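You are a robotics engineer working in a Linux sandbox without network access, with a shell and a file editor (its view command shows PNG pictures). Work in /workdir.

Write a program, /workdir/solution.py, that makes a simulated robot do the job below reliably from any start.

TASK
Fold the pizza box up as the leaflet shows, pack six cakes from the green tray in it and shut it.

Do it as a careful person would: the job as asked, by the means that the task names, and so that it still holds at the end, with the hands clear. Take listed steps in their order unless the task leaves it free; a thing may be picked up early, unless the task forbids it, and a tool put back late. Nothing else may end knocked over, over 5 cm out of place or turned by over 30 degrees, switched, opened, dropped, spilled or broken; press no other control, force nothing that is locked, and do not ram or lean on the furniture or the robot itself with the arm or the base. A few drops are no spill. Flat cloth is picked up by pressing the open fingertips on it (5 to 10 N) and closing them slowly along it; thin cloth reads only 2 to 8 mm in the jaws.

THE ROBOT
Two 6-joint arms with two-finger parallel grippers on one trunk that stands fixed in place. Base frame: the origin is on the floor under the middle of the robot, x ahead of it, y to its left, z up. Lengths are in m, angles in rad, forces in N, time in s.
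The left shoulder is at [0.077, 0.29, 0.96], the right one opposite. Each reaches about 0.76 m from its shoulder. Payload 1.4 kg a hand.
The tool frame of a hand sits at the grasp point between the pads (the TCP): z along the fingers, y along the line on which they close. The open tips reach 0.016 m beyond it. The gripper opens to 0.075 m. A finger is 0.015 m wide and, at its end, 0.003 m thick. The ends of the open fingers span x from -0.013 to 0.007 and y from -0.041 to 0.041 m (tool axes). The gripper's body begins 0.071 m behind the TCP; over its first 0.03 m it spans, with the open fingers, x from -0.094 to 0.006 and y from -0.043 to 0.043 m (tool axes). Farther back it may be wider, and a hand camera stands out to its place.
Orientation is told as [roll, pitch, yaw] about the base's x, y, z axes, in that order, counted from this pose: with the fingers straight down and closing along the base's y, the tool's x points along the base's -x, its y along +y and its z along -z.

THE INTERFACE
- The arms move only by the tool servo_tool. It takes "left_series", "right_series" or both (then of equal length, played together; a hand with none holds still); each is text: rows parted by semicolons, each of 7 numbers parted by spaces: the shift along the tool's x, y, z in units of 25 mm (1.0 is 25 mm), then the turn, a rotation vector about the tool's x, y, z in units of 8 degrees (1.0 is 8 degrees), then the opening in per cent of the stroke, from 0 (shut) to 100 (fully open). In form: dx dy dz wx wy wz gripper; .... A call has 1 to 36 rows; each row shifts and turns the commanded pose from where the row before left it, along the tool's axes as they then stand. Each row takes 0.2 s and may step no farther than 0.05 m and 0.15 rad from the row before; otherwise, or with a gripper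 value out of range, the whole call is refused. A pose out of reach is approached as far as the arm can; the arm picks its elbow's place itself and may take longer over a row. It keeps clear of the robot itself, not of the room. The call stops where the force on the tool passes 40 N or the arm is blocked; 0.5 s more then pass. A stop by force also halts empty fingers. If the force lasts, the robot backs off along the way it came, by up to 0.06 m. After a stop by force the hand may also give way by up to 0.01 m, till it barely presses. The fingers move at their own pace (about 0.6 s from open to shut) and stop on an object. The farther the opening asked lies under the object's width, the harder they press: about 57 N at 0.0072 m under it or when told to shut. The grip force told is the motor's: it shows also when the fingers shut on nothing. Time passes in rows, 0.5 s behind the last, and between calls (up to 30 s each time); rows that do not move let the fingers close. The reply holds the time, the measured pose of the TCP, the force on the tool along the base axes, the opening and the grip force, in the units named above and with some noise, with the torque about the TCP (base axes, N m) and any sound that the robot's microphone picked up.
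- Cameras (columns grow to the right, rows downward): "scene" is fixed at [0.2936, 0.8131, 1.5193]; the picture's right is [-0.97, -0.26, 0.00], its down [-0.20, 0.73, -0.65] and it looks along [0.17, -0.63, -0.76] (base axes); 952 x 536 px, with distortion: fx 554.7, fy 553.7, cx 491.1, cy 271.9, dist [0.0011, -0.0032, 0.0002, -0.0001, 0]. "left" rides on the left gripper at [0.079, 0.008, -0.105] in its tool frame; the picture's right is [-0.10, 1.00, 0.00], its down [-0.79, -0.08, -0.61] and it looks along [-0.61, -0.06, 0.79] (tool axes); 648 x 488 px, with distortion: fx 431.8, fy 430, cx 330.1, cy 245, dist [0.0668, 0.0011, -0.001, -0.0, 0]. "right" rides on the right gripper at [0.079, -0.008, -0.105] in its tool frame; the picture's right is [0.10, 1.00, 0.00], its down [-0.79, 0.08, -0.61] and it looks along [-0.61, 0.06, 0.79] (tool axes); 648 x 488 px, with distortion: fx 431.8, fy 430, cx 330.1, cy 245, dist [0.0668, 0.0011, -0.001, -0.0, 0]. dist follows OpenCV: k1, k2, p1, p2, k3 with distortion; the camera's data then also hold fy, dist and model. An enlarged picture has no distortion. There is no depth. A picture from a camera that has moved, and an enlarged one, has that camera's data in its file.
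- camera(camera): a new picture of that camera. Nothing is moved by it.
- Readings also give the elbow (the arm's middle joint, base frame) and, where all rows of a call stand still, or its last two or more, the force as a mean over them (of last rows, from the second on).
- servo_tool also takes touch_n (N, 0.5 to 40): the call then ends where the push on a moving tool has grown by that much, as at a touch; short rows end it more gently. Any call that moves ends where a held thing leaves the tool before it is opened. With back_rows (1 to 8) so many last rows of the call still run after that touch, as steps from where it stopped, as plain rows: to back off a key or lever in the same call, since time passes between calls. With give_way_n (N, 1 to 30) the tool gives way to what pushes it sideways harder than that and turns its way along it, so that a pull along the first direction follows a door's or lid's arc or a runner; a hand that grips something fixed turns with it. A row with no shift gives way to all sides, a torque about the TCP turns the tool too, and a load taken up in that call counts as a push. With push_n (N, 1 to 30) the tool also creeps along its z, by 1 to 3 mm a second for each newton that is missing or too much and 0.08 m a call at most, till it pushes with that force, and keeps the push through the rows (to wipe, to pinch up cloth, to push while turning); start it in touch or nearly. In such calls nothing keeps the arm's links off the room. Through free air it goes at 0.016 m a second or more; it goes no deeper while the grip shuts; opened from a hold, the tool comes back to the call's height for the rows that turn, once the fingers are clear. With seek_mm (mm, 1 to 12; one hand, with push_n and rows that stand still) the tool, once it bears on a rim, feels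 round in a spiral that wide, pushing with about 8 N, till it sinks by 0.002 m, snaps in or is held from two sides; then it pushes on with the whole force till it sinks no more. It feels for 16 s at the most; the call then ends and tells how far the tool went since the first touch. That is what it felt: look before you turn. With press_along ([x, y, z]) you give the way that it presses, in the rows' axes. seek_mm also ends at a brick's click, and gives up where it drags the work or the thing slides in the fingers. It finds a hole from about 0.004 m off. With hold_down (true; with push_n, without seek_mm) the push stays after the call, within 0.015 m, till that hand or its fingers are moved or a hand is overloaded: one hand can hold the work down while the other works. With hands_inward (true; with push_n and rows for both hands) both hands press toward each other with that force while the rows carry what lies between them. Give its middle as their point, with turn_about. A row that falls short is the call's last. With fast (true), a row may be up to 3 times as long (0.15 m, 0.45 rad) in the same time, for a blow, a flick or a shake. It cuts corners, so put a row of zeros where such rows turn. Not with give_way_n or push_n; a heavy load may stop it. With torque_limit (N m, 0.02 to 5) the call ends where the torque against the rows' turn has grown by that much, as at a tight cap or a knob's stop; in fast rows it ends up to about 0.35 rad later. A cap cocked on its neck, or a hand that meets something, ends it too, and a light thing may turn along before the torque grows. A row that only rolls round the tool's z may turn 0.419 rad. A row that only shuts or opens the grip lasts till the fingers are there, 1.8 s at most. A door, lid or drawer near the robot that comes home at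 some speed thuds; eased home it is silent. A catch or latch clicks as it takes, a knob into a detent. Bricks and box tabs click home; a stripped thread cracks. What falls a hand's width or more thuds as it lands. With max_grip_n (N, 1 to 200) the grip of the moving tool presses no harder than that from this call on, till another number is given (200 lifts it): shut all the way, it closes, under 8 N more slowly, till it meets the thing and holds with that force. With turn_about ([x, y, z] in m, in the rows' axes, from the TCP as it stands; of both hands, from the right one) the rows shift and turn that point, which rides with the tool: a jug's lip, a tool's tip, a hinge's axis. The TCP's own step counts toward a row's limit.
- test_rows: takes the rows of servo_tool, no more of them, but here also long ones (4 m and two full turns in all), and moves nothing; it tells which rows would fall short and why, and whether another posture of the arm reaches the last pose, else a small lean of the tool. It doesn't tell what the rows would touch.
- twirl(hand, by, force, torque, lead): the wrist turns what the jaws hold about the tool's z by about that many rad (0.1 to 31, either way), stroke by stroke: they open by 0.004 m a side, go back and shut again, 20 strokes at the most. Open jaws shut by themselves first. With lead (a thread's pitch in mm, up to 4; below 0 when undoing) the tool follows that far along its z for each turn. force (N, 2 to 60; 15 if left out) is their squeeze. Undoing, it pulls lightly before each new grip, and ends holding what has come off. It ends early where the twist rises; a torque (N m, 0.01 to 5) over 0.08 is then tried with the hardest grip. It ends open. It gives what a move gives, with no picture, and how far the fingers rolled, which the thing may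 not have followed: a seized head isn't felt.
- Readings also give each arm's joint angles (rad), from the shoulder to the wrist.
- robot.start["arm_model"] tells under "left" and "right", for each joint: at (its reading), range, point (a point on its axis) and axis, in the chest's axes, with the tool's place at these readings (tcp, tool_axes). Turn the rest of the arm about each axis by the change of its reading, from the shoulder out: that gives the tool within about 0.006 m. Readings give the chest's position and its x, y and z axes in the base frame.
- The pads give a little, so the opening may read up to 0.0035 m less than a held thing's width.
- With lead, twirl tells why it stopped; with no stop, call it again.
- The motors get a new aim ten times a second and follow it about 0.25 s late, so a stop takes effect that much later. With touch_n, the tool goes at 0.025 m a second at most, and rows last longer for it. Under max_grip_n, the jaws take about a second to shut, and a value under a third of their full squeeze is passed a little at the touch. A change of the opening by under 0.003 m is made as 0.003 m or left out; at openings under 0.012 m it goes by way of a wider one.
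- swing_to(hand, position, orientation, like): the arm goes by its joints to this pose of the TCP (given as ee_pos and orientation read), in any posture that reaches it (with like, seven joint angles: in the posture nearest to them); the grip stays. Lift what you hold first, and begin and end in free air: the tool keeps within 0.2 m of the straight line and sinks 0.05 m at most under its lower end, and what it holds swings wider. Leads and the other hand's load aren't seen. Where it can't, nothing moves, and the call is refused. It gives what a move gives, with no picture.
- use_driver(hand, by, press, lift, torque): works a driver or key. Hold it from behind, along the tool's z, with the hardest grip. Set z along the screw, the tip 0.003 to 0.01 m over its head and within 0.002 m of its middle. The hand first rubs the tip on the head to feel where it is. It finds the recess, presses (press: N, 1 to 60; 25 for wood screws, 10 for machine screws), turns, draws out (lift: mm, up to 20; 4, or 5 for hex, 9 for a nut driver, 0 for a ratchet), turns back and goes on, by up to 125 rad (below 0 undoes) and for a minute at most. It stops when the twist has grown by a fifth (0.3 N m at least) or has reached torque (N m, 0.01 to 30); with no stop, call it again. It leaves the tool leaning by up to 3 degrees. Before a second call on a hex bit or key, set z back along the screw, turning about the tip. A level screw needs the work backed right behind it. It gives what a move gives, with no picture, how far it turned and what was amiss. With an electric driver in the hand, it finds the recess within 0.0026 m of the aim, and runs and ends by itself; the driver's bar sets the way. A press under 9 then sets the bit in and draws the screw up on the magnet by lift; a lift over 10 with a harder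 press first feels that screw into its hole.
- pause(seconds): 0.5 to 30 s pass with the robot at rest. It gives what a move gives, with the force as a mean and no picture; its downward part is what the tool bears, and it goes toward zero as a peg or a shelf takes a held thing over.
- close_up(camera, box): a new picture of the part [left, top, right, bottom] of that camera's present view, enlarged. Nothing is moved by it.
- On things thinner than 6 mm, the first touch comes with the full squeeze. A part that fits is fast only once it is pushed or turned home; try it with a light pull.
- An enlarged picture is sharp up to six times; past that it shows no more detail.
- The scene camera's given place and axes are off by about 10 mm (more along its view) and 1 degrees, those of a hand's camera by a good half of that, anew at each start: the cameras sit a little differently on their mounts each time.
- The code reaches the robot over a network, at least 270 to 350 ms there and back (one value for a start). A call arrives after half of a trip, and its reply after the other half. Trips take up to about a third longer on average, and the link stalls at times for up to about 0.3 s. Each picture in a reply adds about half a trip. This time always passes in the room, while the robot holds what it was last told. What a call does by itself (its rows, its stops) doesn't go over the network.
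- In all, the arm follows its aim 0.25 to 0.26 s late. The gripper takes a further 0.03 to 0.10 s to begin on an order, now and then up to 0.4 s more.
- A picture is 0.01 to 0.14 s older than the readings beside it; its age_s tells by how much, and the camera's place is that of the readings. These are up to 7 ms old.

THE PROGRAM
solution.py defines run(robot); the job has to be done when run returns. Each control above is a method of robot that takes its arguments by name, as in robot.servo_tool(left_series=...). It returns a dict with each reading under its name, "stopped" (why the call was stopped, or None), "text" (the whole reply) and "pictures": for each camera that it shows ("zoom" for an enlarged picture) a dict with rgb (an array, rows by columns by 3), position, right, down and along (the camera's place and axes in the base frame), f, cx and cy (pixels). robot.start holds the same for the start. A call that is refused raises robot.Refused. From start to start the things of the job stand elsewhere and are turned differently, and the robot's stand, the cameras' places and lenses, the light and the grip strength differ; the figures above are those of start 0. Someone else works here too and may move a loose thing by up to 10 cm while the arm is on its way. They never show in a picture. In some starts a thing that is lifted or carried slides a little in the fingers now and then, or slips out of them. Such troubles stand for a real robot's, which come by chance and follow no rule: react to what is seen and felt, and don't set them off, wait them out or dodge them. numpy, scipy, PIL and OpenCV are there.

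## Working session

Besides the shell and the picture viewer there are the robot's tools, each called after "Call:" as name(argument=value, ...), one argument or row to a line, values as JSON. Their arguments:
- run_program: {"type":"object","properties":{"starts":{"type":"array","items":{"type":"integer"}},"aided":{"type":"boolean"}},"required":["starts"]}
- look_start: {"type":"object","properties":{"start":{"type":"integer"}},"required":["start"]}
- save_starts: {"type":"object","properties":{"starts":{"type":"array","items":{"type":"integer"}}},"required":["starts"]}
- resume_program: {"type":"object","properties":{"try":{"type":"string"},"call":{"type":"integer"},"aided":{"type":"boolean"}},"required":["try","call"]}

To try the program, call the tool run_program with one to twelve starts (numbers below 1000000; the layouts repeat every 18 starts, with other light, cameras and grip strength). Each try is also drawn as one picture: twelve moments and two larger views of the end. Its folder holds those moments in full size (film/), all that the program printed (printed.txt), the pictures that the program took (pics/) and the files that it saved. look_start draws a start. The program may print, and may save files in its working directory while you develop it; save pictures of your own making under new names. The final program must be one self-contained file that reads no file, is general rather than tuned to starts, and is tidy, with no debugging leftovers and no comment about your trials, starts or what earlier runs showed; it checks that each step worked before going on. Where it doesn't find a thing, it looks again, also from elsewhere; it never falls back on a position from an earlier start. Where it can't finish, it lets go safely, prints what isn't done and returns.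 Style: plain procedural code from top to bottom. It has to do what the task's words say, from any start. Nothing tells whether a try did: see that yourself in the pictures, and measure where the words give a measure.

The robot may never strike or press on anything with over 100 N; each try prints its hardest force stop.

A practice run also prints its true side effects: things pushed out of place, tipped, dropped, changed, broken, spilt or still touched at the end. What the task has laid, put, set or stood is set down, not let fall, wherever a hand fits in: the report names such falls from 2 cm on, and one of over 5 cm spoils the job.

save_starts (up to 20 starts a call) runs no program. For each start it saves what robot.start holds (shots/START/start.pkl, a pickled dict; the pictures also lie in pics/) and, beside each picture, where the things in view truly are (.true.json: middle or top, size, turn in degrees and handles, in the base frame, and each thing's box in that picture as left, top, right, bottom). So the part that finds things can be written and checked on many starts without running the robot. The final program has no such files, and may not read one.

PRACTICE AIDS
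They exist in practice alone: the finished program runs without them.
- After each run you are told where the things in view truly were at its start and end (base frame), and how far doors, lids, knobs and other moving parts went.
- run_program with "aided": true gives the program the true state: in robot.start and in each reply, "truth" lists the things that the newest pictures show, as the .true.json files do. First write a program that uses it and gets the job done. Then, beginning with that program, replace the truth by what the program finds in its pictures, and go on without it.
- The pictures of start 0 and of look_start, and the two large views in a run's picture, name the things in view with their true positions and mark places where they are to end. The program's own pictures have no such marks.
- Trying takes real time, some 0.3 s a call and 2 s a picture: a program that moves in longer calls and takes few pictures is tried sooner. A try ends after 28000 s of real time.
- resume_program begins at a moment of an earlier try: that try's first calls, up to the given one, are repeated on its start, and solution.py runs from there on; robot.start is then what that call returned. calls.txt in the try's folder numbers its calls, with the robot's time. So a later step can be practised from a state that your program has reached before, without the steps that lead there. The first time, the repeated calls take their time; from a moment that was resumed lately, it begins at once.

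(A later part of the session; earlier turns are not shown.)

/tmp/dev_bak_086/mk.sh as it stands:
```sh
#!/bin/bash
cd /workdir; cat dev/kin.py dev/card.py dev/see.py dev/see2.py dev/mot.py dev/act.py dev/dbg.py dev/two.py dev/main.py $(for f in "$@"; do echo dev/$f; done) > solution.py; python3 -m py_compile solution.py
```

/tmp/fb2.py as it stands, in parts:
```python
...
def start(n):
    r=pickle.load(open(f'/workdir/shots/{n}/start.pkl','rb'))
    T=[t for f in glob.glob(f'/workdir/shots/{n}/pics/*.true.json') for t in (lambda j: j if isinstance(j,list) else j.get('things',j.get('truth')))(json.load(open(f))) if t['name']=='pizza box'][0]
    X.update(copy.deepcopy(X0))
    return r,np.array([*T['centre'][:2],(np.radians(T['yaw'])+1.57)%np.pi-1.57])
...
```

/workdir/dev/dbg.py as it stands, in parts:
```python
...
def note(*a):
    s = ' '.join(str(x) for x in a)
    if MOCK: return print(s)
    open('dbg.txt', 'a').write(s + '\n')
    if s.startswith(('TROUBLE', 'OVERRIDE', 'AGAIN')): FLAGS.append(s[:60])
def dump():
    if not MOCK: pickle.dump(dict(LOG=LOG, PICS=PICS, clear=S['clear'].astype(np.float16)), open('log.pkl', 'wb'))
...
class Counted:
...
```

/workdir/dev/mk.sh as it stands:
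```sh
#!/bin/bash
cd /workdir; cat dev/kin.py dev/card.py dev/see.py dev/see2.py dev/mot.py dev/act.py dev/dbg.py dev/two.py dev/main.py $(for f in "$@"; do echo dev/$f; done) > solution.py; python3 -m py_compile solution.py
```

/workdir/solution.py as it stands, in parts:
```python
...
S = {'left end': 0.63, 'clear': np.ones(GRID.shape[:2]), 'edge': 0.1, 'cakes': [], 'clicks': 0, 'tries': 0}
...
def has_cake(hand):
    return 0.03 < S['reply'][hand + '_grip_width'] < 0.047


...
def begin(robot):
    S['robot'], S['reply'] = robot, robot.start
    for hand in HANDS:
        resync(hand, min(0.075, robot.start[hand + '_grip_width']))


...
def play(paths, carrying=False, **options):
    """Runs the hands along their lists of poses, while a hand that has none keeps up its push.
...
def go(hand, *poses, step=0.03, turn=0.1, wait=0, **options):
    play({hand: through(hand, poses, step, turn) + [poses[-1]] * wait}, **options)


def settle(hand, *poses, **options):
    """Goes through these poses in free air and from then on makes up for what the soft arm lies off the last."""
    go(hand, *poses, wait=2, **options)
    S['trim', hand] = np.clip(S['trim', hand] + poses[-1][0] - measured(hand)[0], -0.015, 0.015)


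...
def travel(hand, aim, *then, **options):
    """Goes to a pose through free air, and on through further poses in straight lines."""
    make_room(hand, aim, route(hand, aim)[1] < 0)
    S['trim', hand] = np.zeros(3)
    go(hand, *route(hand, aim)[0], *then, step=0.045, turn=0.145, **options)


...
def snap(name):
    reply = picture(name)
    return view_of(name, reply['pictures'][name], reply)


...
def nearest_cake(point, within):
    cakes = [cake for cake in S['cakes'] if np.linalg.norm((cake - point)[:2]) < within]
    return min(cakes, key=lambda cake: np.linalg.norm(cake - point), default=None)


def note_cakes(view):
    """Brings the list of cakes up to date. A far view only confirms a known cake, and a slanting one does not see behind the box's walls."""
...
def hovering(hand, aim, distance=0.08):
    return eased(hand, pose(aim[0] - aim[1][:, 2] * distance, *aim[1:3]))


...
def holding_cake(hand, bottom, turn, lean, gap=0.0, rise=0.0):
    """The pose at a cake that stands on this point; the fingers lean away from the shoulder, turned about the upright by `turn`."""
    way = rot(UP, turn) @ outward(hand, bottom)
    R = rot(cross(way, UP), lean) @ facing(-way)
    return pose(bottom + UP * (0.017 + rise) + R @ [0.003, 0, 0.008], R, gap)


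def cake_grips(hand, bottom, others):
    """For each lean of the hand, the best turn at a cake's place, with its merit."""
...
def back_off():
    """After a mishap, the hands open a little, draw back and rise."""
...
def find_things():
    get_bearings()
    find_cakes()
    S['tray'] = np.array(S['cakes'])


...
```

```bash
cd /workdir && tail -28 runs/087_*/solution.py | tail -28; cat runs/087_*/dbg.txt | grep -v ">>" | cut -c1-150 | head -24; echo ------; tail -30 runs/088_start7/solution.py; cat runs/088_*/dbg.txt | grep -v ">>" | cut -c1-170 | head -30; grep -h -E "V31 (28.9|35.5)|V21 37.1" runs/090_*/dbg.txt
```

```text
found [0.97]
calibrated left 8 8 1.0 [ -0. -11.   1.  17.  43.   3.   0.  -0.  -0.  -7.  -1.   1.   1.  -8.  14.]
calibrated right 7 7 0.98 [  1. -28.  15.  -0.  -8.   5.  -0.   5.  -8.  -1.   2.  -2.   6.   0.   1.]
bearings box [500. 240.  20.] edge 0.324 gauge [-7.  5.  0.]
  cakes 4 of 6 [(-4, 1), (-2, 0), (-6, 0), (-4, -2)] in []
  cakes 5 of 6 [(-2, -2), (-1, -4), (-4, -4), (-6, -3), (-2, -5)] in []
  cakes 4 of 6 [(-3, 0), (-7, 0), (-9, 1), (-5, -1)] in []
  cakes 4 of 6 [(-1, -4), (-3, -3), (-4, -4), (-3, -5)] in []
=== cakes try 0 t=89 call 41 real 76 cpu 13
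  cakes 4 of 6 [(4, -1), (2, 1), (1, 2), (1, -1)] in []
  close [array([ 1., -2.])]
cake N0.6 t=102 box 507,235,19/0  | [-118 -433   13] d[-1  1  0] r[0 0 0] F[-2 -1  0] g40
TROUBLE no cake is in the fingers
  cakes 2 of 6 [(1, -2), (-1, -4)] in []
  close [array([ 0., -0.])]
cake N3.6 t=118  | [ -47 -462    4] d[-3  0 -8] r[0 0 0] F[-2  2  1] g38
GRIP 0 38.4/3.6 up 38.4/3.8 down 38.4/3.8
GRIP 1 38.0/6.2 up 39.6/0.1 down 39.6/1.1
GRIP 2 40.0/0.5 up 39.6/0.1 down 39.6/0.2
  cakes 2 of 6 [(-1, 1), (-2, 0)] in []
  close [array([-0.,  0.])]
cake N0.9 t=157  | [ -18 -386   12] d[-2 -1  0] r[0 0 0] F[-1  1 -1] g40
GRIP 0 40.0/0.9 up 40.0/0.7 down 40.0/0.8
GRIP 1 38.8/1.2 up 38.8/1.6 down 38.8/1.3
------
            print(f'Stopped: {trouble}. Not done:', '; '.join(task for task, _ in STEPS[k:]))
            break
    else:
        print('The box is folded, packed and shut.')
    for hand in HANDS[::-1]:
        attempt(park, hand)
    dump(); print(FLAGS[:8], len(FLAGS))  #D


def run(robot):
    robot = Counted(robot)
    begin(robot)
    X['box'] = np.array([0.45, 0.6, 0]); hand = 'right'
    cakes = sorted((np.array(t['centre']) - UP * 0.014 for t in robot.start['truth'] if t['name'] == 'cake'), key=lambda c: np.linalg.norm(c[:2] - [0.38, -0.28]))
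    for i, cake in enumerate(cakes[:4]):
        N = (4, 3)[i % 2]; s = 'N%d' % N
        try:
            settle(hand, holding_cake(hand, cake, 0, 12, 0.07, 0.08), holding_cake(hand, cake, 0, 12, 0.07, 0.04))
            for k in range(4):
                go(hand, holding_cake(hand, cake, 0, 12, 0.066 + 0.009 * (k == 0), 0.002), step=0.02, wait=1)
                go(hand, holding_cake(hand, cake, 0, 12, 0, 0.002), wait=8, max_grip_n=N)
                a = S['reply']['right_grip_width'] * 1000, S['reply']['right_grip_force']
                go(hand, holding_cake(hand, cake, 0, 12, 0, 0.025), holding_cake(hand, cake, 0, 12, 0, 0.0), step=0.012, carrying=True)
                s += ' | %.1f/%.1f %.1f/%.1f' % (*a, S['reply']['right_grip_width'] * 1000, S['reply']['right_grip_force'])
                go(hand, holding_cake(hand, cake, 0, 12, 0.066, 0), wait=1)
            go(hand, holding_cake(hand, cake, 0, 12, 0.066, 0.08), max_grip_n=200)
        except Trouble as t:
            note('TROUBLE', t); back_off()
        print(s)
    dump(); print(FLAGS)
V31 35.5/5.0 35.5/5.5 35.5/5.3 35.5/5.7
V21 37.1/1.5 37.1/1.7 11.5/0.0 0.0/0.4
V31 28.9/16.7 29.3/5.0 29.3/5.8 29.3/5.6
V31 35.5/2.0 0.0/23.4 0.0/23.4tail: option used in invalid context -- 2
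cat: 'runs/088_*/dbg.txt': No such file or directory
```

```bash
cd /workdir && f=$(ls -d runs/087_* | head -1); tail -32 $f/solution.py; grep -A14 "^def take_cake" $f/solution.py | tail -6;  grep -A20 "^def take_cake" $f/solution.py | tail -6; grep -h -E "GRIP|cake N" runs/087_*/dbg.txt runs/087_*/printed.txt | cut -c1-50 | tr '\n' ';'; echo; cat runs/088_*/printed.txt | cut -c1-150
```

```text
    for hand in HANDS[::-1]:
        attempt(park, hand)
    dump(); print(FLAGS[:8], len(FLAGS))  #D


def run(robot):
    robot = Counted(robot)
    begin(robot)
    find_things()
    stage('cakes', 0)
    for cake in list(S['cakes']):
        try:
            grips = cake_grips('right', cake, [c for c in S['cakes'] if np.linalg.norm(c - cake) > 0.02])
            lean = max(grips, key=lambda k: grips[k][0]); turn = grips[lean][1]
            cake = take_cake('right', cake, turn, lean); hand = 'right'
            for k in range(3):
                if k:
                    c = cake + np.array([*np.random.uniform(-0.003, 0.003, 2), 0])
                    go(hand, holding_cake(hand, c, turn, lean, 0.066), step=0.012, wait=1)
                    go(hand, *(holding_cake(hand, c, turn, lean, CAKE_GAP + 0.0033 * k) for k in (4, 3, 2, 1, 0)), wait=2)
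                a = S['reply']['right_grip_width'] * 1000, S['reply']['right_grip_force']
                go(hand, holding_cake(hand, cake, turn, lean, rise=0.075), carrying=True)
                b = S['reply']['right_grip_width'] * 1000, S['reply']['right_grip_force']
                down = holding_cake(hand, cake, turn, lean)
                go(hand, holding_cake(hand, cake, turn, lean, rise=0.03), down, pose(*down[:3], -UP), step=0.01, wait=1, carrying=True)
                note('GRIP %d %.1f/%.1f up %.1f/%.1f down %.1f/%.1f' % (k, *a, *b, S['reply']['right_grip_width'] * 1000, S['reply']['right_grip_force']))
                go(hand, pose(*down[:2], 0.06), wait=2)
            go(hand, holding_cake(hand, cake, turn, lean, 0.06, 0.06), step=0.02)
            S['cakes'].append(cake)
        except Trouble as t:
            note('TROUBLE', t); back_off()
    park('right'); dump(); print(FLAGS)
    if MOCK: found = [cake]  #D
    note('  close', [np.round((seen - cake)[:2] * 1000) for seen in found if np.linalg.norm(seen - cake) < 0.04])  #D
    if S['tries'] < 2 and not any(np.linalg.norm(seen - cake) < 0.01 for seen in found):
        raise Trouble('the cake has been moved')
    go(hand, holding_cake(hand, cake, turn, lean, 0.066), step=0.012, wait=1)
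    go(hand, *(holding_cake(hand, cake, turn, lean, CAKE_GAP + 0.0033 * k) for k in (4, 3, 2, 1, 0)), wait=2)
    show('cake N%.1f' % S['reply'][hand + '_grip_force'], [hand])  #D
    if MOCK: S['reply'][hand + '_grip_force'] = 4; S['mock cakes'] = [c for c in S['cakes'] if c is not cake] + free_slots()[:1]  #D
    if not is_holding(hand):
        raise Trouble('no cake is in the fingers')
    S['cakes'] = [rest for rest in S['cakes'] if rest is not cake]
    return cake
cake N0.6 t=102 box 507,235,19/0  | [-118 -433   1;cake N3.6 t=118  | [ -47 -462    4] d[-3  0 -8] r[;GRIP 0 38.4/3.6 up 38.4/3.8 down 38.4/3.8;GRIP 1 38.0/6.2 up 39.6/0.1 down 39.6/1.1;GRIP 2 40.0/0.5 up 39.6/0.1 down 39.6/0.2;cake N0.9 t=157  | [ -18 -386   12] d[-2 -1  0] r[;GRIP 0 40.0/0.9 up 40.0/0.7 down 40.0/0.8;GRIP 1 38.8/1.2 up 38.8/1.6 down 38.8/1.3;GRIP 2 40.0/0.9 up 40.0/1.0 down 40.0/1.4;cake N1.1 t=197  | [ -91 -357   12] d[-2  1  0] r[;GRIP 0 40.0/1.1 up 40.0/1.3 down 40.0/0.9;GRIP 1 40.0/1.0 up 40.0/0.9 down 40.0/0.9;GRIP 2 38.4/1.9 up 38.4/1.3 down 38.4/1.4;cake N3.8 t=238  | [-193 -406   12] d[-1  1 -1] r[;GRIP 0 38.4/3.8 up 38.4/4.0 down 38.4/3.8;GRIP 1 39.2/4.5 up 38.8/3.0 down 39.2/3.6;GRIP 2 40.4/1.4 up 40.4/0.9 down 40.0/0.7;cake N2.6 t=277  | [-166 -330   11] d[-2  0 -1] r[;GRIP 0 39.6/2.6 up 39.6/3.2 down 39.6/2.6;GRIP 1 39.6/3.3 up 39.6/2.6 down 39.6/3.0;GRIP 2 38.8/3.9 up 38.8/3.6 down 38.8/3.8;cake N0.6 t=101 box 396,123,17/0  | [ -98 -420   1;cake N0.2 t=119  | [-198 -366   11] d[-2  0 -1] r[;cake N1.1 t=136  | [-122 -343   11] d[-1 -1 -1] r[;GRIP 0 40.0/1.1 up 40.0/1.2 down 40.0/0.7;GRIP 1 38.4/1.3 up 38.4/0.6 down 38.4/1.7;GRIP 2 38.4/2.0 up 38.4/1.4 down 38.4/1.0;cake N3.7 t=177  | [-220 -292   12] d[-2  0  0] r[;GRIP 0 39.2/3.7 up 39.2/3.1 down 39.2/3.8;GRIP 1 39.8/0.8 up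 39.8/0.9 down 39.8/0.7;GRIP 2 40.0/0.3 up 40.0/0.4 down 40.0/0.3;cake N1.4 t=216  | [-145 -270   10] d[-1  0 -2] r[;GRIP 0 40.0/1.4 up 40.0/1.4 down 40.0/1.5;GRIP 1 39.8/1.3 up 39.8/1.2 down 39.8/0.9;GRIP 2 40.0/1.5 up 40.0/1.4 down 40.0/1.6;cake N4.2 t=254  | [-176 -441   12] d[0 0 0] r[0 0;GRIP 0 38.2/4.2 up 38.2/4.5 down 38.2/4.7;GRIP 1 38.2/3.7 up 38.2/3.9 down 38.2/3.8;GRIP 2 38.4/4.2 up 38.4/4.7 down 38.4/4.2;cake N0.7 t=93 box 435,186,6/0  | [ -33 -442   11];cake N2.6 t=111  | [-110 -429   12] d[0 0 0] r[0 0;GRIP 0 40.0/2.6 up 40.0/2.4 down 40.0/2.2;GRIP 1 40.0/2.7 up 40.0/2.1 down 40.0/2.8;GRIP 2 40.0/2.0 up 40.0/2.5 down 40.0/2.2;cake N1.9 t=153  | [ -24 -361   12] d[0 1 0] r[0 0;GRIP 0 40.5/1.9 up 40.5/1.9 down 40.5/2.0;GRIP 1 38.5/3.2 up 38.5/3.1 down 38.5/3.5;GRIP 2 40.0/0.1 up 40.0/0.1 down 40.0/0.6;cake N0.7 t=194  | [ -99 -351   13] d[ 1 -1  1] r[;cake N4.3 t=212  | [ -14 -285   14] d[ 0 -1  2] r[;GRIP 0 38.5/4.3 up 38.5/4.5 down 38.5/4.3;GRIP 1 40.3/0.8 up 40.3/0.2 down 40.3/1.0;GRIP 2 38.5/1.6 up 38.5/1.8 down 38.5/1.2;cake N0.3 t=255  | [ -90 -273   11] d[-1  0 -1] r[;cake N0.5 t=93 box 460,164,18/0  | [-236 -361   12;cake N2.0 t=110  | [-161 -374   13] d[-1  0  1] r[;GRIP 0 40.1/2.0 up 40.1/2.8 down 40.1/2.3;GRIP 1 40.4/2.8 up 40.4/2.2 down 40.4/2.3;GRIP 2 39.4/2.2 up 39.4/2.9 down 39.4/2.8;cake N4.4 t=149  | [ -85 -390   10] d[-1 -2 -3] r[;GRIP 0 38.3/4.4 up 38.3/4.4 down 38.3/4.6;GRIP 1 40.1/0.3 up 40.1/0.6 down 40.1/0.2;GRIP 2 40.4/0.2 up 40.4/0.5 down 40.7/0.0;cake N0.4 t=189  | [-220 -280   13] d[ 1 -1  0] r[;cake N4.1 t=206  | [-146 -295   12] d[-1  0  0] r[;GRIP 0 38.4/4.1 up 38.4/4.0 down 38.4/3.8;GRIP 1 40.0/2.8 up 40.0/2.2 down 40.1/2.8;GRIP 2 38.3/4.3 up 40.2/0.1 down 40.4/1.1;cake N0.4 t=245  | [ -72 -311    7] d[-3 -1 -5] r[;
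N4 | 39.2/3.8 39.2/3.4 | 38.4/3.8 38.4/4.1 | 38.8/3.7 38.8/3.5 | 38.0/4.8 38.0/4.3
N3 | 38.8/2.9 38.8/3.3 | 38.8/3.2 38.8/3.0 | 40.4/1.3 40.4/2.0 | 38.4/3.9 38.4/3.7
N4 | 38.6/4.1 38.6/3.8 | 38.8/4.0 38.6/3.2 | 37.2/5.6 37.0/5.1 | 39.2/3.0 39.0/3.0
N3 | 40.6/2.2 40.4/1.9 | 40.0/2.0 40.0/2.9 | 40.8/1.7 40.8/2.2 | 37.2/5.1 37.2/5.6
[]
N4 | 0.5/0.0 0.5/0.0 | 0.0/11.0 0.0/11.5 | 0.0/5.6 0.0/5.7 | 0.0/5.2 0.0/5.0
N3 | 39.5/2.2 39.5/2.9 | 40.0/2.6 40.0/2.2 | 39.0/3.2 39.0/2.8 | 38.2/4.0 38.2/3.3
N4 | 39.3/3.2 39.0/3.2 | 38.5/3.7 38.5/3.6 | 39.0/3.8 39.0/3.7 | 36.2/4.8 36.2/4.9
N3 | 39.3/3.4 39.0/3.2 | 39.3/3.1 39.3/3.1 | 40.8/1.8 40.8/2.0 | 39.3/3.2 39.3/3.5
[]
N4 | 39.1/3.1 39.1/3.0 | 38.4/4.1 38.4/3.7 | 37.0/5.6 37.0/5.5 | 38.4/3.8 38.4/3.8
N3 | 0.0/0.1 0.0/0.2 | 0.0/10.4 0.0/11.0 | 0.0/0.0 0.0/0.1 | 0.0/13.4 0.0/13.2
N4 | 39.3/3.4 39.3/3.3 | 37.7/5.2 37.7/4.8 | 40.5/2.2 40.5/2.3 | 40.3/3.4 40.3/2.9
N3 | 39.1/3.7 39.1/3.5 | 39.1/3.5 39.1/3.1 | 40.7/2.3 40.7/2.4 | 38.9/3.8 38.9/3.3
[]
N4 | 39.1/2.5 39.1/3.0 | 38.4/3.9 38.4/3.7 | 39.4/3.4 39.4/2.7 | 39.4/2.7 39.4/3.0
N3 | 40.3/1.8 40.2/2.1 | 38.5/4.3 38.6/4.3 | 40.1/2.5 40.1/2.9 | 39.1/3.2 39.1/3.1
N4 | 39.2/2.5 39.1/2.7 | 38.6/3.3 38.5/3.6 | 38.8/3.6 38.8/3.1 | 38.9/4.0 38.9/3.5
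N3 | 0.2/1.4 0.0/0.1 | 0.0/23.8 0.0/24.2 | 0.6/0.1 0.5/0.0 | 0.0/4.0 0.0/3.5
[]
N4 | 39.1/3.2 39.1/3.7 | 37.6/5.9 37.6/5.3 | 36.5/6.3 36.5/6.3 | 36.5/6.8 36.5/6.5
N3 | 39.1/3.7 39.1/3.2 | 40.7/2.1 40.7/2.5 | 40.3/2.5 40.3/2.2 | 40.7/1.7 41.0/2.0
N4 | 0.4/0.0 0.4/0.1 | 0.0/6.2 0.0/5.8 | 0.0/16.5 0.0/16.6 | 0.0/13.2 0.0/13.3
N3 | 40.3/2.3 40.3/2.0 | 40.7/1.7 40.7/2.0 | 40.3/1.8 40.3/2.4 | 39.1/2.8 39.1/2.3
[]
N4 | 39.3/3.5 39.1/3.2 | 38.7/4.0 38.6/3.5 | 37.4/5.5 37.4/5.4 | 38.7/3.5 38.7/3.9
N3 | 38.9/3.2 38.7/3.0 | 40.4/2.4 40.4/1.4 | 40.3/2.7 40.2/2.1 | 37.4/5.1 37.4/4.6
N4 | 39.6/2.7 39.6/2.8 | 37.2/5.7 37.2/5.5 | 39.5/3.4 39.5/3.0 | 39.3/2.6 39.3/2.8
N3 | 39.3/3.2 39.1/2.7 | 40.7/1.9 40.7/1.7 | 39.1/3.4 39.1/3.3 | 39.1/3.2 39.3/2.7
[]
```

```bash
cd /workdir && cp -r dev /tmp/dev_bak_091 && cp solution.py /tmp/sol_091.py && cat > dev/t_cake.py <<'EOF'


def run(robot):
    robot = Counted(robot)
    begin(robot)
    hand = 'right'
    try:
        find_things()
    except Trouble as t:
        note('NOT FOUND', t, np.round(np.array(S['cakes']) * 1000).tolist()); np.save('clear.npy', S['clear']); dump(); return
    k0 = int(abs(robot.start['right_ee_pos'][1]) * 1e4)
    def rd(): return ' %s%.1f/%.1f' % ('L' * bool(S['reply']['stopped']), S['reply']['right_grip_width'] * 1000, S['reply']['right_grip_force'])
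    for i, cake in enumerate(list(S['cakes'])):
        a, ask, b, ask2 = [(3, 0.0375, 3, 0.0375), (2, 0.037, 2, 0.037), (2, 0, 1, 0.0375)][(k0 + i) % 3]
        s = ''
        if S['reply']['time'] > 300: break
        try:
            grips = cake_grips(hand, cake, [c for c in S['cakes'] if np.linalg.norm(c - cake) > 0.02])
            if not grips: continue
            lean = max(grips, key=lambda k: grips[k][0]); turn = grips[lean][1]
            travel(hand, hovering(hand, holding_cake(hand, cake, turn, lean, 0.066, 0.03), 0.07), wait=1)
            note_cakes(snap(hand))
            if (cake := nearest_cake(cake, 0.02)) is None: continue
            settle(hand, holding_cake(hand, cake, turn, lean, 0.066, 0.035))
            s = 'V%d/%.0f @%s' % (a, ask * 1000, np.round(cake[:2] * 1000))
            for j in range(3):
                go(hand, holding_cake(hand, cake, turn, lean, 0.066 - 0.001 * j), step=0.012, wait=1)
                t = S['reply']['time']
                play({hand: [holding_cake(hand, cake, turn, lean, ask)] * 4}, max_grip_n=a); s += ' |%.1fs' % (S['reply']['time'] - t) + rd()
                play({hand: [holding_cake(hand, cake, turn, lean, ask2)] * 2}, max_grip_n=b); s += rd()
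                go(hand, holding_cake(hand, cake, turn, lean, ask2, 0.06), holding_cake(hand, cake, turn, lean, ask2, 0.02), holding_cake(hand, cake, turn, lean, ask2, 0.0), carrying=True, step=0.02); s += rd()
                if not has_cake(hand): break
            go(hand, holding_cake(hand, cake, turn, lean, 0.06), wait=2)
            go(hand, holding_cake(hand, cake, turn, lean, 0.06, 0.06), max_grip_n=200)
            note(s)
        except Trouble as t:
            note(s + rd(), 'LOST', t); back_off()
    dump()
EOF
sh dev/mk.sh t_cake.py; python3 -m py_compile solution.py; grep -n "def cakes_info" -A8 dev/dbg.py
```

```text
83:def cakes_info(view, found):
84-    T = [np.array(t['centre']) + S['gauge'] for t in S['reply'].get('truth', []) if t['name'] == 'cake' and 'gauge' in S]
85-    note('  cakes', len(found), 'of', len(T), [tuple(int(x) for x in np.round((c - min(T, key=lambda t: np.linalg.norm(t - c)))[:2] * 1000)) for c in found if T],
86-         'in', [tuple(int(x) for x in np.round(box_frame()[1].T @ (c - on_box(0, 0)) * 1000))[:2] for c in found if np.linalg.norm(c - on_box(0, 0)) < 0.12])
87-def resume(robot, run, call):
88-    D = pickle.load(open('/workdir/runs/%s/log.pkl' % run, 'rb'))
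89-    r, St, Xs = [l for l in D['LOG'] if l[0].get('call') == call][0]
90-    S.update(St); X.update(Xs); S['clear'] = D['clear'].astype(np.float32); S['robot'], S['reply'] = Counted(robot), robot.start
91-    note('resumed', r['stage'], r['time'], robot.start['time'])
```

Call:
run_program(
  starts=[133,120,123,137,141,109],
  aided=true,
)

```text
start 133: the program ran to its end; ended at 101 s after 47 calls; force stops 0; side effects: none; picture: runs/092_start133/film.png
truly, at the start (base frame, m): pizza box middle [0.417, 0.197, 0.741], turned -2.0 degrees; cake middle [0.347, -0.119, 0.758], turned -135.0 degrees; pizza box inside top [0.417, 0.198, 0.743], turned -2.0 degrees; cake middle [0.402, -0.174, 0.758], turned -135.0 degrees; cake middle [0.514, -0.172, 0.758], turned -135.0 degrees; cake middle [0.403, -0.062, 0.758], turned -135.0 degrees; cake middle [0.458, -0.117, 0.758], turned -135.0 degrees; cake middle [0.458, -0.229, 0.758], turned -135.0 degrees; pizza box left front ear middle [0.287, 0.093, 0.741], turned to -0.0 degrees (shut 90.0, open 0.0); green tray middle [0.43, -0.146, 0.747], turned -135.0 degrees; pizza box wall top middle [0.413, 0.061, 0.741], turned to -0.0 degrees (shut 90.0, open 0.0); pizza box inner wall middle [0.412, 0.032, 0.741], turned to -0.0 degrees (shut 90.0, open 0.0); pizza box left side middle [0.29, 0.2, 0.741], turned to 0.0 degrees (shut 90.0, open 0.0); pizza box front wall middle [0.414, 0.089, 0.741], turned to -0.0 degrees (shut 90.0, open 0.0); pizza box left back ear middle [0.293, 0.307, 0.741], turned to 0.0 degrees (shut 90.0, open 0.0); pizza box right front ear middle [0.541, 0.086, 0.741], turned to -0.0 degrees (shut 90.0, open 0.0)
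truly, at the end (base frame, m): pizza box middle [0.417, 0.197, 0.741], turned -2.0 degrees; cake middle [0.347, -0.119, 0.758], turned -135.0 degrees; pizza box inside top [0.417, 0.198, 0.743], turned -2.0 degrees; cake middle [0.402, -0.174, 0.758], turned -135.0 degrees; cake middle [0.514, -0.172, 0.758], turned -135.0 degrees; cake middle [0.403, -0.062, 0.758], turned -135.0 degrees; cake middle [0.458, -0.117, 0.758], turned -135.0 degrees; cake middle [0.458, -0.229, 0.758], turned -135.0 degrees; pizza box left lid wing middle [0.306, 0.412, 0.741], turned to 0.0 degrees (shut 90.0, open 0.0); pizza box left front ear middle [0.287, 0.093, 0.741], turned to -0.0 degrees (shut 90.0, open 0.0); pizza box inner wall middle [0.412, 0.032, 0.741], turned to -0.0 degrees (shut 90.0, open 0.0); pizza box wall top middle [0.413, 0.061, 0.741], turned to -0.0 degrees (shut 90.0, open 0.0); green tray middle [0.43, -0.146, 0.747], turned -135.0 degrees; pizza box front wall middle [0.414, 0.089, 0.741], turned to -0.0 degrees (shut 90.0, open 0.0); pizza box lid flap middle [0.425, 0.503, 0.741], turned to 0.0 degrees (shut 90.0, open 0.0); pizza box left back ear middle [0.293, 0.307, 0.741], turned to 0.0 degrees (shut 90.0, open 0.0)
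truly, parts that move: pizza box left front ear turns from 90 (shut) to 0 (open) degrees: -0 at the start, -0 to -0 on the way, -0 at the end; pizza box wall top turns from 90 (shut) to 0 (open) degrees: -0 at the start, -0 to -0 on the way, -0 at the end; pizza box inner wall turns from 90 (shut) to 0 (open) degrees: -0 at the start, -0 to -0 on the way, -0 at the end; pizza box left side turns from 90 (shut) to 0 (open) degrees: 0 at the start, 0 to 0 on the way, 0 at the end; pizza box front wall turns from 90 (shut) to 0 (open) degrees: -0 at the start, -0 to -0 on the way, -0 at the end; pizza box left back ear turns from 90 (shut) to 0 (open) degrees: 0 at the start, 0 to 0 on the way, 0 at the end; pizza box right front ear turns from 90 (shut) to 0 (open) degrees: -0 at the start, -0 to -0 on the way, -0 at the end; pizza box back wall turns from 90 (shut) to 0 (open) degrees: -0 at the start, -0 to -0 on the way, -0 at the end

start 120: the program ran to its end; ended at 283 s after 137 calls; force stops 0; side effects: none; picture: runs/092_start120/film.png
truly, at the start (base frame, m): pizza box middle [0.39, 0.241, 0.741], turned -6.0 degrees; cake middle [0.362, -0.163, 0.758], turned 41.0 degrees; pizza box inside top [0.391, 0.242, 0.743], turned -6.0 degrees; cake middle [0.423, -0.11, 0.758], turned 41.0 degrees; cake middle [0.525, -0.228, 0.758], turned 41.0 degrees; cake middle [0.464, -0.281, 0.758], turned 41.0 degrees; cake middle [0.474, -0.169, 0.758], turned 41.0 degrees; cake middle [0.413, -0.222, 0.758], turned 41.0 degrees; pizza box wall top middle [0.375, 0.105, 0.741], turned to -0.0 degrees (shut 90.0, open 0.0); pizza box inner wall middle [0.372, 0.077, 0.741], turned to -0.0 degrees (shut 90.0, open 0.0); pizza box front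 wall middle [0.378, 0.134, 0.741], turned to -0.0 degrees (shut 90.0, open 0.0); pizza box left front ear middle [0.252, 0.148, 0.741], turned to -0.0 degrees (shut 90.0, open 0.0); pizza box left side middle [0.264, 0.255, 0.741], turned to 0.0 degrees (shut 90.0, open 0.0); pizza box right front ear middle [0.504, 0.12, 0.741], turned to -0.0 degrees (shut 90.0, open 0.0); pizza box right side middle [0.517, 0.227, 0.741], turned to 0.0 degrees (shut 90.0, open 0.0); pizza box back wall middle [0.402, 0.347, 0.741], turned to -0.0 degrees (shut 90.0, open 0.0)
truly, at the end (base frame, m): pizza box middle [0.39, 0.241, 0.741], turned -6.0 degrees; pizza box inside top [0.391, 0.242, 0.743], turned -6.0 degrees; cake middle [0.526, -0.227, 0.758], turned 42.0 degrees; cake middle [0.415, -0.221, 0.758], turned 41.0 degrees; cake middle [0.476, -0.168, 0.758], turned 41.0 degrees; cake middle [0.424, -0.11, 0.758], turned 41.0 degrees; cake middle [0.41, -0.167, 0.758], turned 32.0 degrees; green tray middle [0.444, -0.195, 0.747], turned 41.0 degrees; pizza box inner wall middle [0.372, 0.077, 0.741], turned to -0.0 degrees (shut 90.0, open 0.0); pizza box wall top middle [0.375, 0.105, 0.741], turned to -0.0 degrees (shut 90.0, open 0.0); pizza box left lid wing middle [0.298, 0.465, 0.741], turned to 0.0 degrees (shut 90.0, open 0.0); pizza box right front ear middle [0.504, 0.12, 0.741], turned to -0.0 degrees (shut 90.0, open 0.0); pizza box front wall middle [0.378, 0.134, 0.741], turned to -0.0 degrees (shut 90.0, open 0.0); pizza box left back ear middle [0.276, 0.361, 0.741], turned to 0.0 degrees (shut 90.0, open 0.0); pizza box lid middle [0.414, 0.449, 0.741], turned to 0.0 degrees (shut 90.0, open 0.0); pizza box lid flap middle [0.425, 0.546, 0.741],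 turned to 0.0 degrees (shut 90.0, open 0.0)
truly, parts that move: pizza box wall top turns from 90 (shut) to 0 (open) degrees: -0 at the start, -0 to -0 on the way, -0 at the end; pizza box inner wall turns from 90 (shut) to 0 (open) degrees: -0 at the start, -0 to -0 on the way, -0 at the end; pizza box front wall turns from 90 (shut) to 0 (open) degrees: -0 at the start, -0 to -0 on the way, -0 at the end; pizza box left front ear turns from 90 (shut) to 0 (open) degrees: -0 at the start, -0 to -0 on the way, -0 at the end; pizza box left side turns from 90 (shut) to 0 (open) degrees: 0 at the start, 0 to 0 on the way, 0 at the end; pizza box right front ear turns from 90 (shut) to 0 (open) degrees: -0 at the start, -0 to -0 on the way, -0 at the end; pizza box right side turns from 90 (shut) to 0 (open) degrees: 0 at the start, 0 to 0 on the way, 0 at the end; pizza box back wall turns from 90 (shut) to 0 (open) degrees: -0 at the start, -0 to -0 on the way, -0 at the end

start 123: the program ran to its end; ended at 278 s after 139 calls; force stops 0; side effects: none; picture: runs/092_start123/film.png
truly, at the start (base frame, m): pizza box middle [0.48, 0.308, 0.741], turned 8.0 degrees; cake middle [0.551, -0.14, 0.758], turned -9.0 degrees; pizza box inside top [0.48, 0.31, 0.743], turned 8.0 degrees; cake middle [0.563, -0.063, 0.758], turned -9.0 degrees; cake middle [0.472, -0.128, 0.758], turned -9.0 degrees; cake middle [0.576, 0.014, 0.758], turned -9.0 degrees; cake middle [0.497, 0.026, 0.758], turned -9.0 degrees; pizza box left side middle [0.354, 0.289, 0.741], turned to 0.0 degrees (shut 90.0, open 0.0); pizza box left front ear middle [0.37, 0.183, 0.741], turned to -0.0 degrees (shut 90.0, open 0.0); pizza box left back ear middle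 [0.339, 0.395, 0.741], turned to 0.0 degrees (shut 90.0, open 0.0); pizza box front wall middle [0.496, 0.202, 0.741], turned to -0.0 degrees (shut 90.0, open 0.0); pizza box wall top middle [0.5, 0.173, 0.741], turned to -0.0 degrees (shut 90.0, open 0.0); pizza box inner wall middle [0.504, 0.145, 0.741], turned to -0.0 degrees (shut 90.0, open 0.0); pizza box back wall middle [0.464, 0.414, 0.741], turned to -0.0 degrees (shut 90.0, open 0.0); pizza box left lid wing middle [0.334, 0.501, 0.741], turned to 0.0 degrees (shut 90.0, open 0.0); pizza box right side middle [0.606, 0.327, 0.741], turned to 0.0 degrees (shut 90.0, open 0.0)
truly, at the end (base frame, m): pizza box middle [0.48, 0.308, 0.741], turned 8.0 degrees; pizza box inside top [0.48, 0.31, 0.743], turned 8.0 degrees; cake middle [0.476, -0.125, 0.758], turned -9.0 degrees; cake middle [0.562, -0.062, 0.758], turned -8.0 degrees; cake middle [0.487, -0.049, 0.758], turned -8.0 degrees; cake middle [0.576, 0.013, 0.758], turned -9.0 degrees; cake middle [0.498, 0.026, 0.758], turned -10.0 degrees; green tray middle [0.524, -0.057, 0.747], turned -9.0 degrees; pizza box inner wall middle [0.504, 0.145, 0.741], turned to -0.0 degrees (shut 90.0, open 0.0); pizza box wall top middle [0.5, 0.173, 0.741], turned to -0.0 degrees (shut 90.0, open 0.0); pizza box front wall middle [0.496, 0.202, 0.741], turned to -0.0 degrees (shut 90.0, open 0.0); pizza box right front ear middle [0.622, 0.22, 0.741], turned to -0.0 degrees (shut 90.0, open 0.0); pizza box left lid wing middle [0.334, 0.501, 0.741], turned to 0.0 degrees (shut 90.0, open 0.0); pizza box left back ear middle [0.339, 0.395, 0.741], turned to 0.0 degrees (shut 90.0, open 0.0); pizza box leaflet middle [0.78, 0.183, 0.873], turned -84.0 degrees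; pizza box lid middle [0.45, 0.515, 0.741], turned to 0.0 degrees (shut 90.0, open 0.0)
truly, parts that move: pizza box left side turns from 90 (shut) to 0 (open) degrees: 0 at the start, 0 to 0 on the way, 0 at the end; pizza box left front ear turns from 90 (shut) to 0 (open) degrees: -0 at the start, -0 to -0 on the way, -0 at the end; pizza box left back ear turns from 90 (shut) to 0 (open) degrees: 0 at the start, 0 to 0 on the way, 0 at the end; pizza box front wall turns from 90 (shut) to 0 (open) degrees: -0 at the start, -0 to -0 on the way, -0 at the end; pizza box wall top turns from 90 (shut) to 0 (open) degrees: -0 at the start, -0 to -0 on the way, -0 at the end; pizza box inner wall turns from 90 (shut) to 0 (open) degrees: -0 at the start, -0 to -0 on the way, -0 at the end; pizza box back wall turns from 90 (shut) to 0 (open) degrees: -0 at the start, -0 to -0 on the way, -0 at the end; pizza box left lid wing turns from 90 (shut) to 0 (open) degrees: 0 at the start, 0 to 0 on the way, 0 at the end

start 137: the program ran to its end; ended at 286 s after 141 calls; force stops 0; side effects: none; picture: runs/092_start137/film.png
truly, at the start (base frame, m): pizza box middle [0.358, 0.257, 0.741], turned -18.0 degrees; cake middle [0.365, -0.071, 0.758], turned -70.0 degrees; pizza box inside top [0.359, 0.259, 0.743], turned -18.0 degrees; cake middle [0.318, -0.173, 0.758], turned -70.0 degrees; cake middle [0.291, -0.098, 0.758], turned -70.0 degrees; cake middle [0.438, -0.045, 0.758], turned -70.0 degrees; cake middle [0.465, -0.12, 0.758], turned -70.0 degrees; cake middle [0.392, -0.146, 0.758], turned -70.0 degrees; pizza box wall top middle [0.315, 0.128, 0.741], turned to -0.0 degrees (shut 90.0, open 0.0); pizza box inner wall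 middle [0.306, 0.101, 0.741], turned to -0.0 degrees (shut 90.0, open 0.0); pizza box front wall middle [0.324, 0.156, 0.741], turned to -0.0 degrees (shut 90.0, open 0.0); green tray middle [0.378, -0.109, 0.747], turned -70.0 degrees; pizza box right front ear middle [0.445, 0.115, 0.741], turned to -0.0 degrees (shut 90.0, open 0.0); pizza box left front ear middle [0.204, 0.196, 0.741], turned to -0.0 degrees (shut 90.0, open 0.0); pizza box right side middle [0.479, 0.217, 0.741], turned to 0.0 degrees (shut 90.0, open 0.0); pizza box left side middle [0.238, 0.298, 0.741], turned to 0.0 degrees (shut 90.0, open 0.0)
truly, at the end (base frame, m): pizza box middle [0.358, 0.257, 0.741], turned -18.0 degrees; cake middle [0.396, -0.149, 0.758], turned -71.0 degrees; cake middle [0.367, -0.074, 0.758], turned -70.0 degrees; cake middle [0.441, -0.047, 0.758], turned -70.0 degrees; cake middle [0.466, -0.119, 0.758], turned -71.0 degrees; green tray middle [0.378, -0.109, 0.747], turned -70.0 degrees; pizza box right front ear middle [0.445, 0.115, 0.741], turned to -0.0 degrees (shut 90.0, open 0.0); pizza box left lid wing middle [0.315, 0.496, 0.741], turned to 0.0 degrees (shut 90.0, open 0.0); pizza box inner wall middle [0.306, 0.101, 0.741], turned to -0.0 degrees (shut 90.0, open 0.0); pizza box wall top middle [0.315, 0.128, 0.741], turned to -0.0 degrees (shut 90.0, open 0.0); pizza box lid middle [0.424, 0.456, 0.741], turned to 0.0 degrees (shut 90.0, open 0.0); pizza box front wall middle [0.324, 0.156, 0.741], turned to -0.0 degrees (shut 90.0, open 0.0); pizza box left side middle [0.238, 0.298, 0.741], turned to 0.0 degrees (shut 90.0, open 0.0); pizza box back wall middle [0.392, 0.359, 0.741], turned to -0.0 degrees (shut 90.0, open 0.0); pizza box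 lid flap middle [0.455, 0.548, 0.741], turned to 0.0 degrees (shut 90.0, open 0.0); pizza box left front ear middle [0.204, 0.196, 0.741], turned to -0.0 degrees (shut 90.0, open 0.0)
truly, parts that move: pizza box wall top turns from 90 (shut) to 0 (open) degrees: -0 at the start, -0 to -0 on the way, -0 at the end; pizza box inner wall turns from 90 (shut) to 0 (open) degrees: -0 at the start, -0 to -0 on the way, -0 at the end; pizza box front wall turns from 90 (shut) to 0 (open) degrees: -0 at the start, -0 to -0 on the way, -0 at the end; pizza box right front ear turns from 90 (shut) to 0 (open) degrees: -0 at the start, -0 to -0 on the way, -0 at the end; pizza box left front ear turns from 90 (shut) to 0 (open) degrees: -0 at the start, -0 to -0 on the way, -0 at the end; pizza box right side turns from 90 (shut) to 0 (open) degrees: 0 at the start, 0 to 0 on the way, 0 at the end; pizza box left side turns from 90 (shut) to 0 (open) degrees: 0 at the start, 0 to 0 on the way, 0 at the end; pizza box left back ear turns from 90 (shut) to 0 (open) degrees: 0 at the start, 0 to 0 on the way, 0 at the end

start 141: the program ran to its end; ended at 292 s after 141 calls; force stops 0; side effects: none; picture: runs/092_start141/film.png
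truly, at the start (base frame, m): pizza box middle [0.48, 0.308, 0.741], turned 8.0 degrees; cake middle [0.551, -0.14, 0.758], turned -9.0 degrees; pizza box inside top [0.48, 0.31, 0.743], turned 8.0 degrees; cake middle [0.563, -0.063, 0.758], turned -9.0 degrees; cake middle [0.472, -0.128, 0.758], turned -9.0 degrees; cake middle [0.576, 0.014, 0.758], turned -9.0 degrees; cake middle [0.497, 0.026, 0.758], turned -9.0 degrees; cake middle [0.485, -0.051, 0.758], turned -9.0 degrees; pizza box left front ear middle [0.37, 0.183, 0.741], turned to -0.0 degrees (shut 90.0, open 0.0); pizza box left side middle [0.354, 0.289, 0.741], turned to 0.0 degrees (shut 90.0, open 0.0); pizza box wall top middle [0.5, 0.173, 0.741], turned to -0.0 degrees (shut 90.0, open 0.0); pizza box front wall middle [0.496, 0.202, 0.741], turned to -0.0 degrees (shut 90.0, open 0.0); pizza box inner wall middle [0.504, 0.145, 0.741], turned to -0.0 degrees (shut 90.0, open 0.0); pizza box left back ear middle [0.339, 0.395, 0.741], turned to 0.0 degrees (shut 90.0, open 0.0); green tray middle [0.524, -0.057, 0.747], turned -9.0 degrees; pizza box back wall middle [0.464, 0.414, 0.741], turned to -0.0 degrees (shut 90.0, open 0.0)
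truly, at the end (base frame, m): pizza box middle [0.48, 0.308, 0.741], turned 8.0 degrees; pizza box inside top [0.48, 0.31, 0.743], turned 8.0 degrees; cake middle [0.473, -0.126, 0.758], turned -10.0 degrees; cake middle [0.565, -0.061, 0.758], turned -9.0 degrees; cake middle [0.484, -0.049, 0.758], turned -8.0 degrees; cake middle [0.573, 0.014, 0.758], turned -9.0 degrees; cake middle [0.495, 0.026, 0.758], turned -9.0 degrees; green tray middle [0.524, -0.057, 0.747], turned -9.0 degrees; pizza box inner wall middle [0.504, 0.145, 0.741], turned to -0.0 degrees (shut 90.0, open 0.0); pizza box wall top middle [0.5, 0.173, 0.741], turned to -0.0 degrees (shut 90.0, open 0.0); pizza box front wall middle [0.496, 0.202, 0.741], turned to -0.0 degrees (shut 90.0, open 0.0); pizza box left front ear middle [0.37, 0.183, 0.741], turned to -0.0 degrees (shut 90.0, open 0.0); pizza box right front ear middle [0.622, 0.22, 0.741], turned to -0.0 degrees (shut 90.0, open 0.0); pizza box left lid wing middle [0.334, 0.501, 0.741], turned to 0.0 degrees (shut 90.0, open 0.0); pizza box left side middle [0.354, 0.289, 0.741], turned to 0.0 degrees (shut 90.0, open 0.0); pizza box leaflet middle [0.78, 0.183, 0.873], turned -84.0 degrees
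truly, parts that move: pizza box left front ear turns from 90 (shut) to 0 (open) degrees: -0 at the start, -0 to -0 on the way, -0 at the end; pizza box left side turns from 90 (shut) to 0 (open) degrees: 0 at the start, 0 to 0 on the way, 0 at the end; pizza box wall top turns from 90 (shut) to 0 (open) degrees: -0 at the start, -0 to -0 on the way, -0 at the end; pizza box front wall turns from 90 (shut) to 0 (open) degrees: -0 at the start, -0 to -0 on the way, -0 at the end; pizza box inner wall turns from 90 (shut) to 0 (open) degrees: -0 at the start, -0 to -0 on the way, -0 at the end; pizza box left back ear turns from 90 (shut) to 0 (open) degrees: 0 at the start, 0 to 0 on the way, 0 at the end; pizza box back wall turns from 90 (shut) to 0 (open) degrees: -0 at the start, -0 to -0 on the way, -0 at the end; pizza box right front ear turns from 90 (shut) to 0 (open) degrees: -0 at the start, -0 to -0 on the way, -0 at the end

start 109: the program ran to its end; ended at 281 s after 147 calls; force stops 0; side effects: cake was let fall 4 cm into its place; picture: runs/092_start109/film.png
truly, at the start (base frame, m): pizza box middle [0.507, 0.235, 0.741], turned 19.0 degrees; cake middle [0.546, -0.131, 0.758], turned -91.0 degrees; pizza box inside top [0.506, 0.236, 0.743], turned 19.0 degrees; cake middle [0.623, -0.212, 0.758], turned -91.0 degrees; cake middle [0.467, -0.21, 0.758], turned -91.0 degrees; cake middle [0.624, -0.132, 0.758], turned -91.0 degrees; cake middle [0.468, -0.13, 0.758], turned -91.0 degrees; cake middle [0.545, -0.211, 0.758], turned -91.0 degrees; pizza box left front ear middle [0.423, 0.091, 0.741], turned to -0.0 degrees (shut 90.0, open 0.0); pizza box left side middle [0.387, 0.192, 0.741], turned to 0.0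 degrees (shut 90.0, open 0.0); pizza box left back ear middle [0.351, 0.293, 0.741], turned to 0.0 degrees (shut 90.0, open 0.0); pizza box front wall middle [0.542, 0.133, 0.741], turned to -0.0 degrees (shut 90.0, open 0.0); pizza box wall top middle [0.552, 0.106, 0.741], turned to -0.0 degrees (shut 90.0, open 0.0); pizza box inner wall middle [0.561, 0.079, 0.741], turned to -0.0 degrees (shut 90.0, open 0.0); pizza box back wall middle [0.471, 0.336, 0.741], turned to -0.0 degrees (shut 90.0, open 0.0); pizza box left lid wing middle [0.326, 0.396, 0.741], turned to 0.0 degrees (shut 90.0, open 0.0)
truly, at the end (base frame, m): pizza box middle [0.507, 0.235, 0.741], turned 19.0 degrees; cake middle [0.548, -0.208, 0.758], turned -91.0 degrees; pizza box inside top [0.506, 0.236, 0.743], turned 19.0 degrees; cake middle [0.623, -0.215, 0.758], turned -90.0 degrees; cake middle [0.628, -0.129, 0.758], turned -90.0 degrees; cake middle [0.549, -0.129, 0.758], turned -90.0 degrees; cake middle [0.469, -0.211, 0.758], turned -89.0 degrees; cake middle [0.471, -0.127, 0.758], turned -91.0 degrees; green tray middle [0.545, -0.171, 0.747], turned -91.0 degrees; pizza box left front ear middle [0.423, 0.091, 0.741], turned to -0.0 degrees (shut 90.0, open 0.0); pizza box inner wall middle [0.561, 0.079, 0.741], turned to -0.0 degrees (shut 90.0, open 0.0); pizza box wall top middle [0.552, 0.106, 0.741], turned to -0.0 degrees (shut 90.0, open 0.0); pizza box left lid wing middle [0.326, 0.396, 0.741], turned to 0.0 degrees (shut 90.0, open 0.0); pizza box front wall middle [0.542, 0.133, 0.741], turned to -0.0 degrees (shut 90.0, open 0.0); pizza box lid flap middle [0.404, 0.524, 0.741], turned to 0.0 degrees (shut 90.0, open 0.0); pizza box lid middle [0.437, 0.432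, 0.741], turned to -0.0 degrees (shut 90.0, open 0.0)
truly, parts that move: pizza box left front ear turns from 90 (shut) to 0 (open) degrees: -0 at the start, -0 to -0 on the way, -0 at the end; pizza box left side turns from 90 (shut) to 0 (open) degrees: 0 at the start, 0 to 0 on the way, 0 at the end; pizza box left back ear turns from 90 (shut) to 0 (open) degrees: 0 at the start, 0 to 0 on the way, 0 at the end; pizza box front wall turns from 90 (shut) to 0 (open) degrees: -0 at the start, -0 to -0 on the way, -0 at the end; pizza box wall top turns from 90 (shut) to 0 (open) degrees: -0 at the start, -0 to -0 on the way, -0 at the end; pizza box inner wall turns from 90 (shut) to 0 (open) degrees: -0 at the start, -0 to -0 on the way, -0 at the end; pizza box back wall turns from 90 (shut) to 0 (open) degrees: -0 at the start, -0 to -0 on the way, -0 at the end; pizza box left lid wing turns from 90 (shut) to 0 (open) degrees: 0 at the start, 0 to 0 on the way, 0 at the end
```

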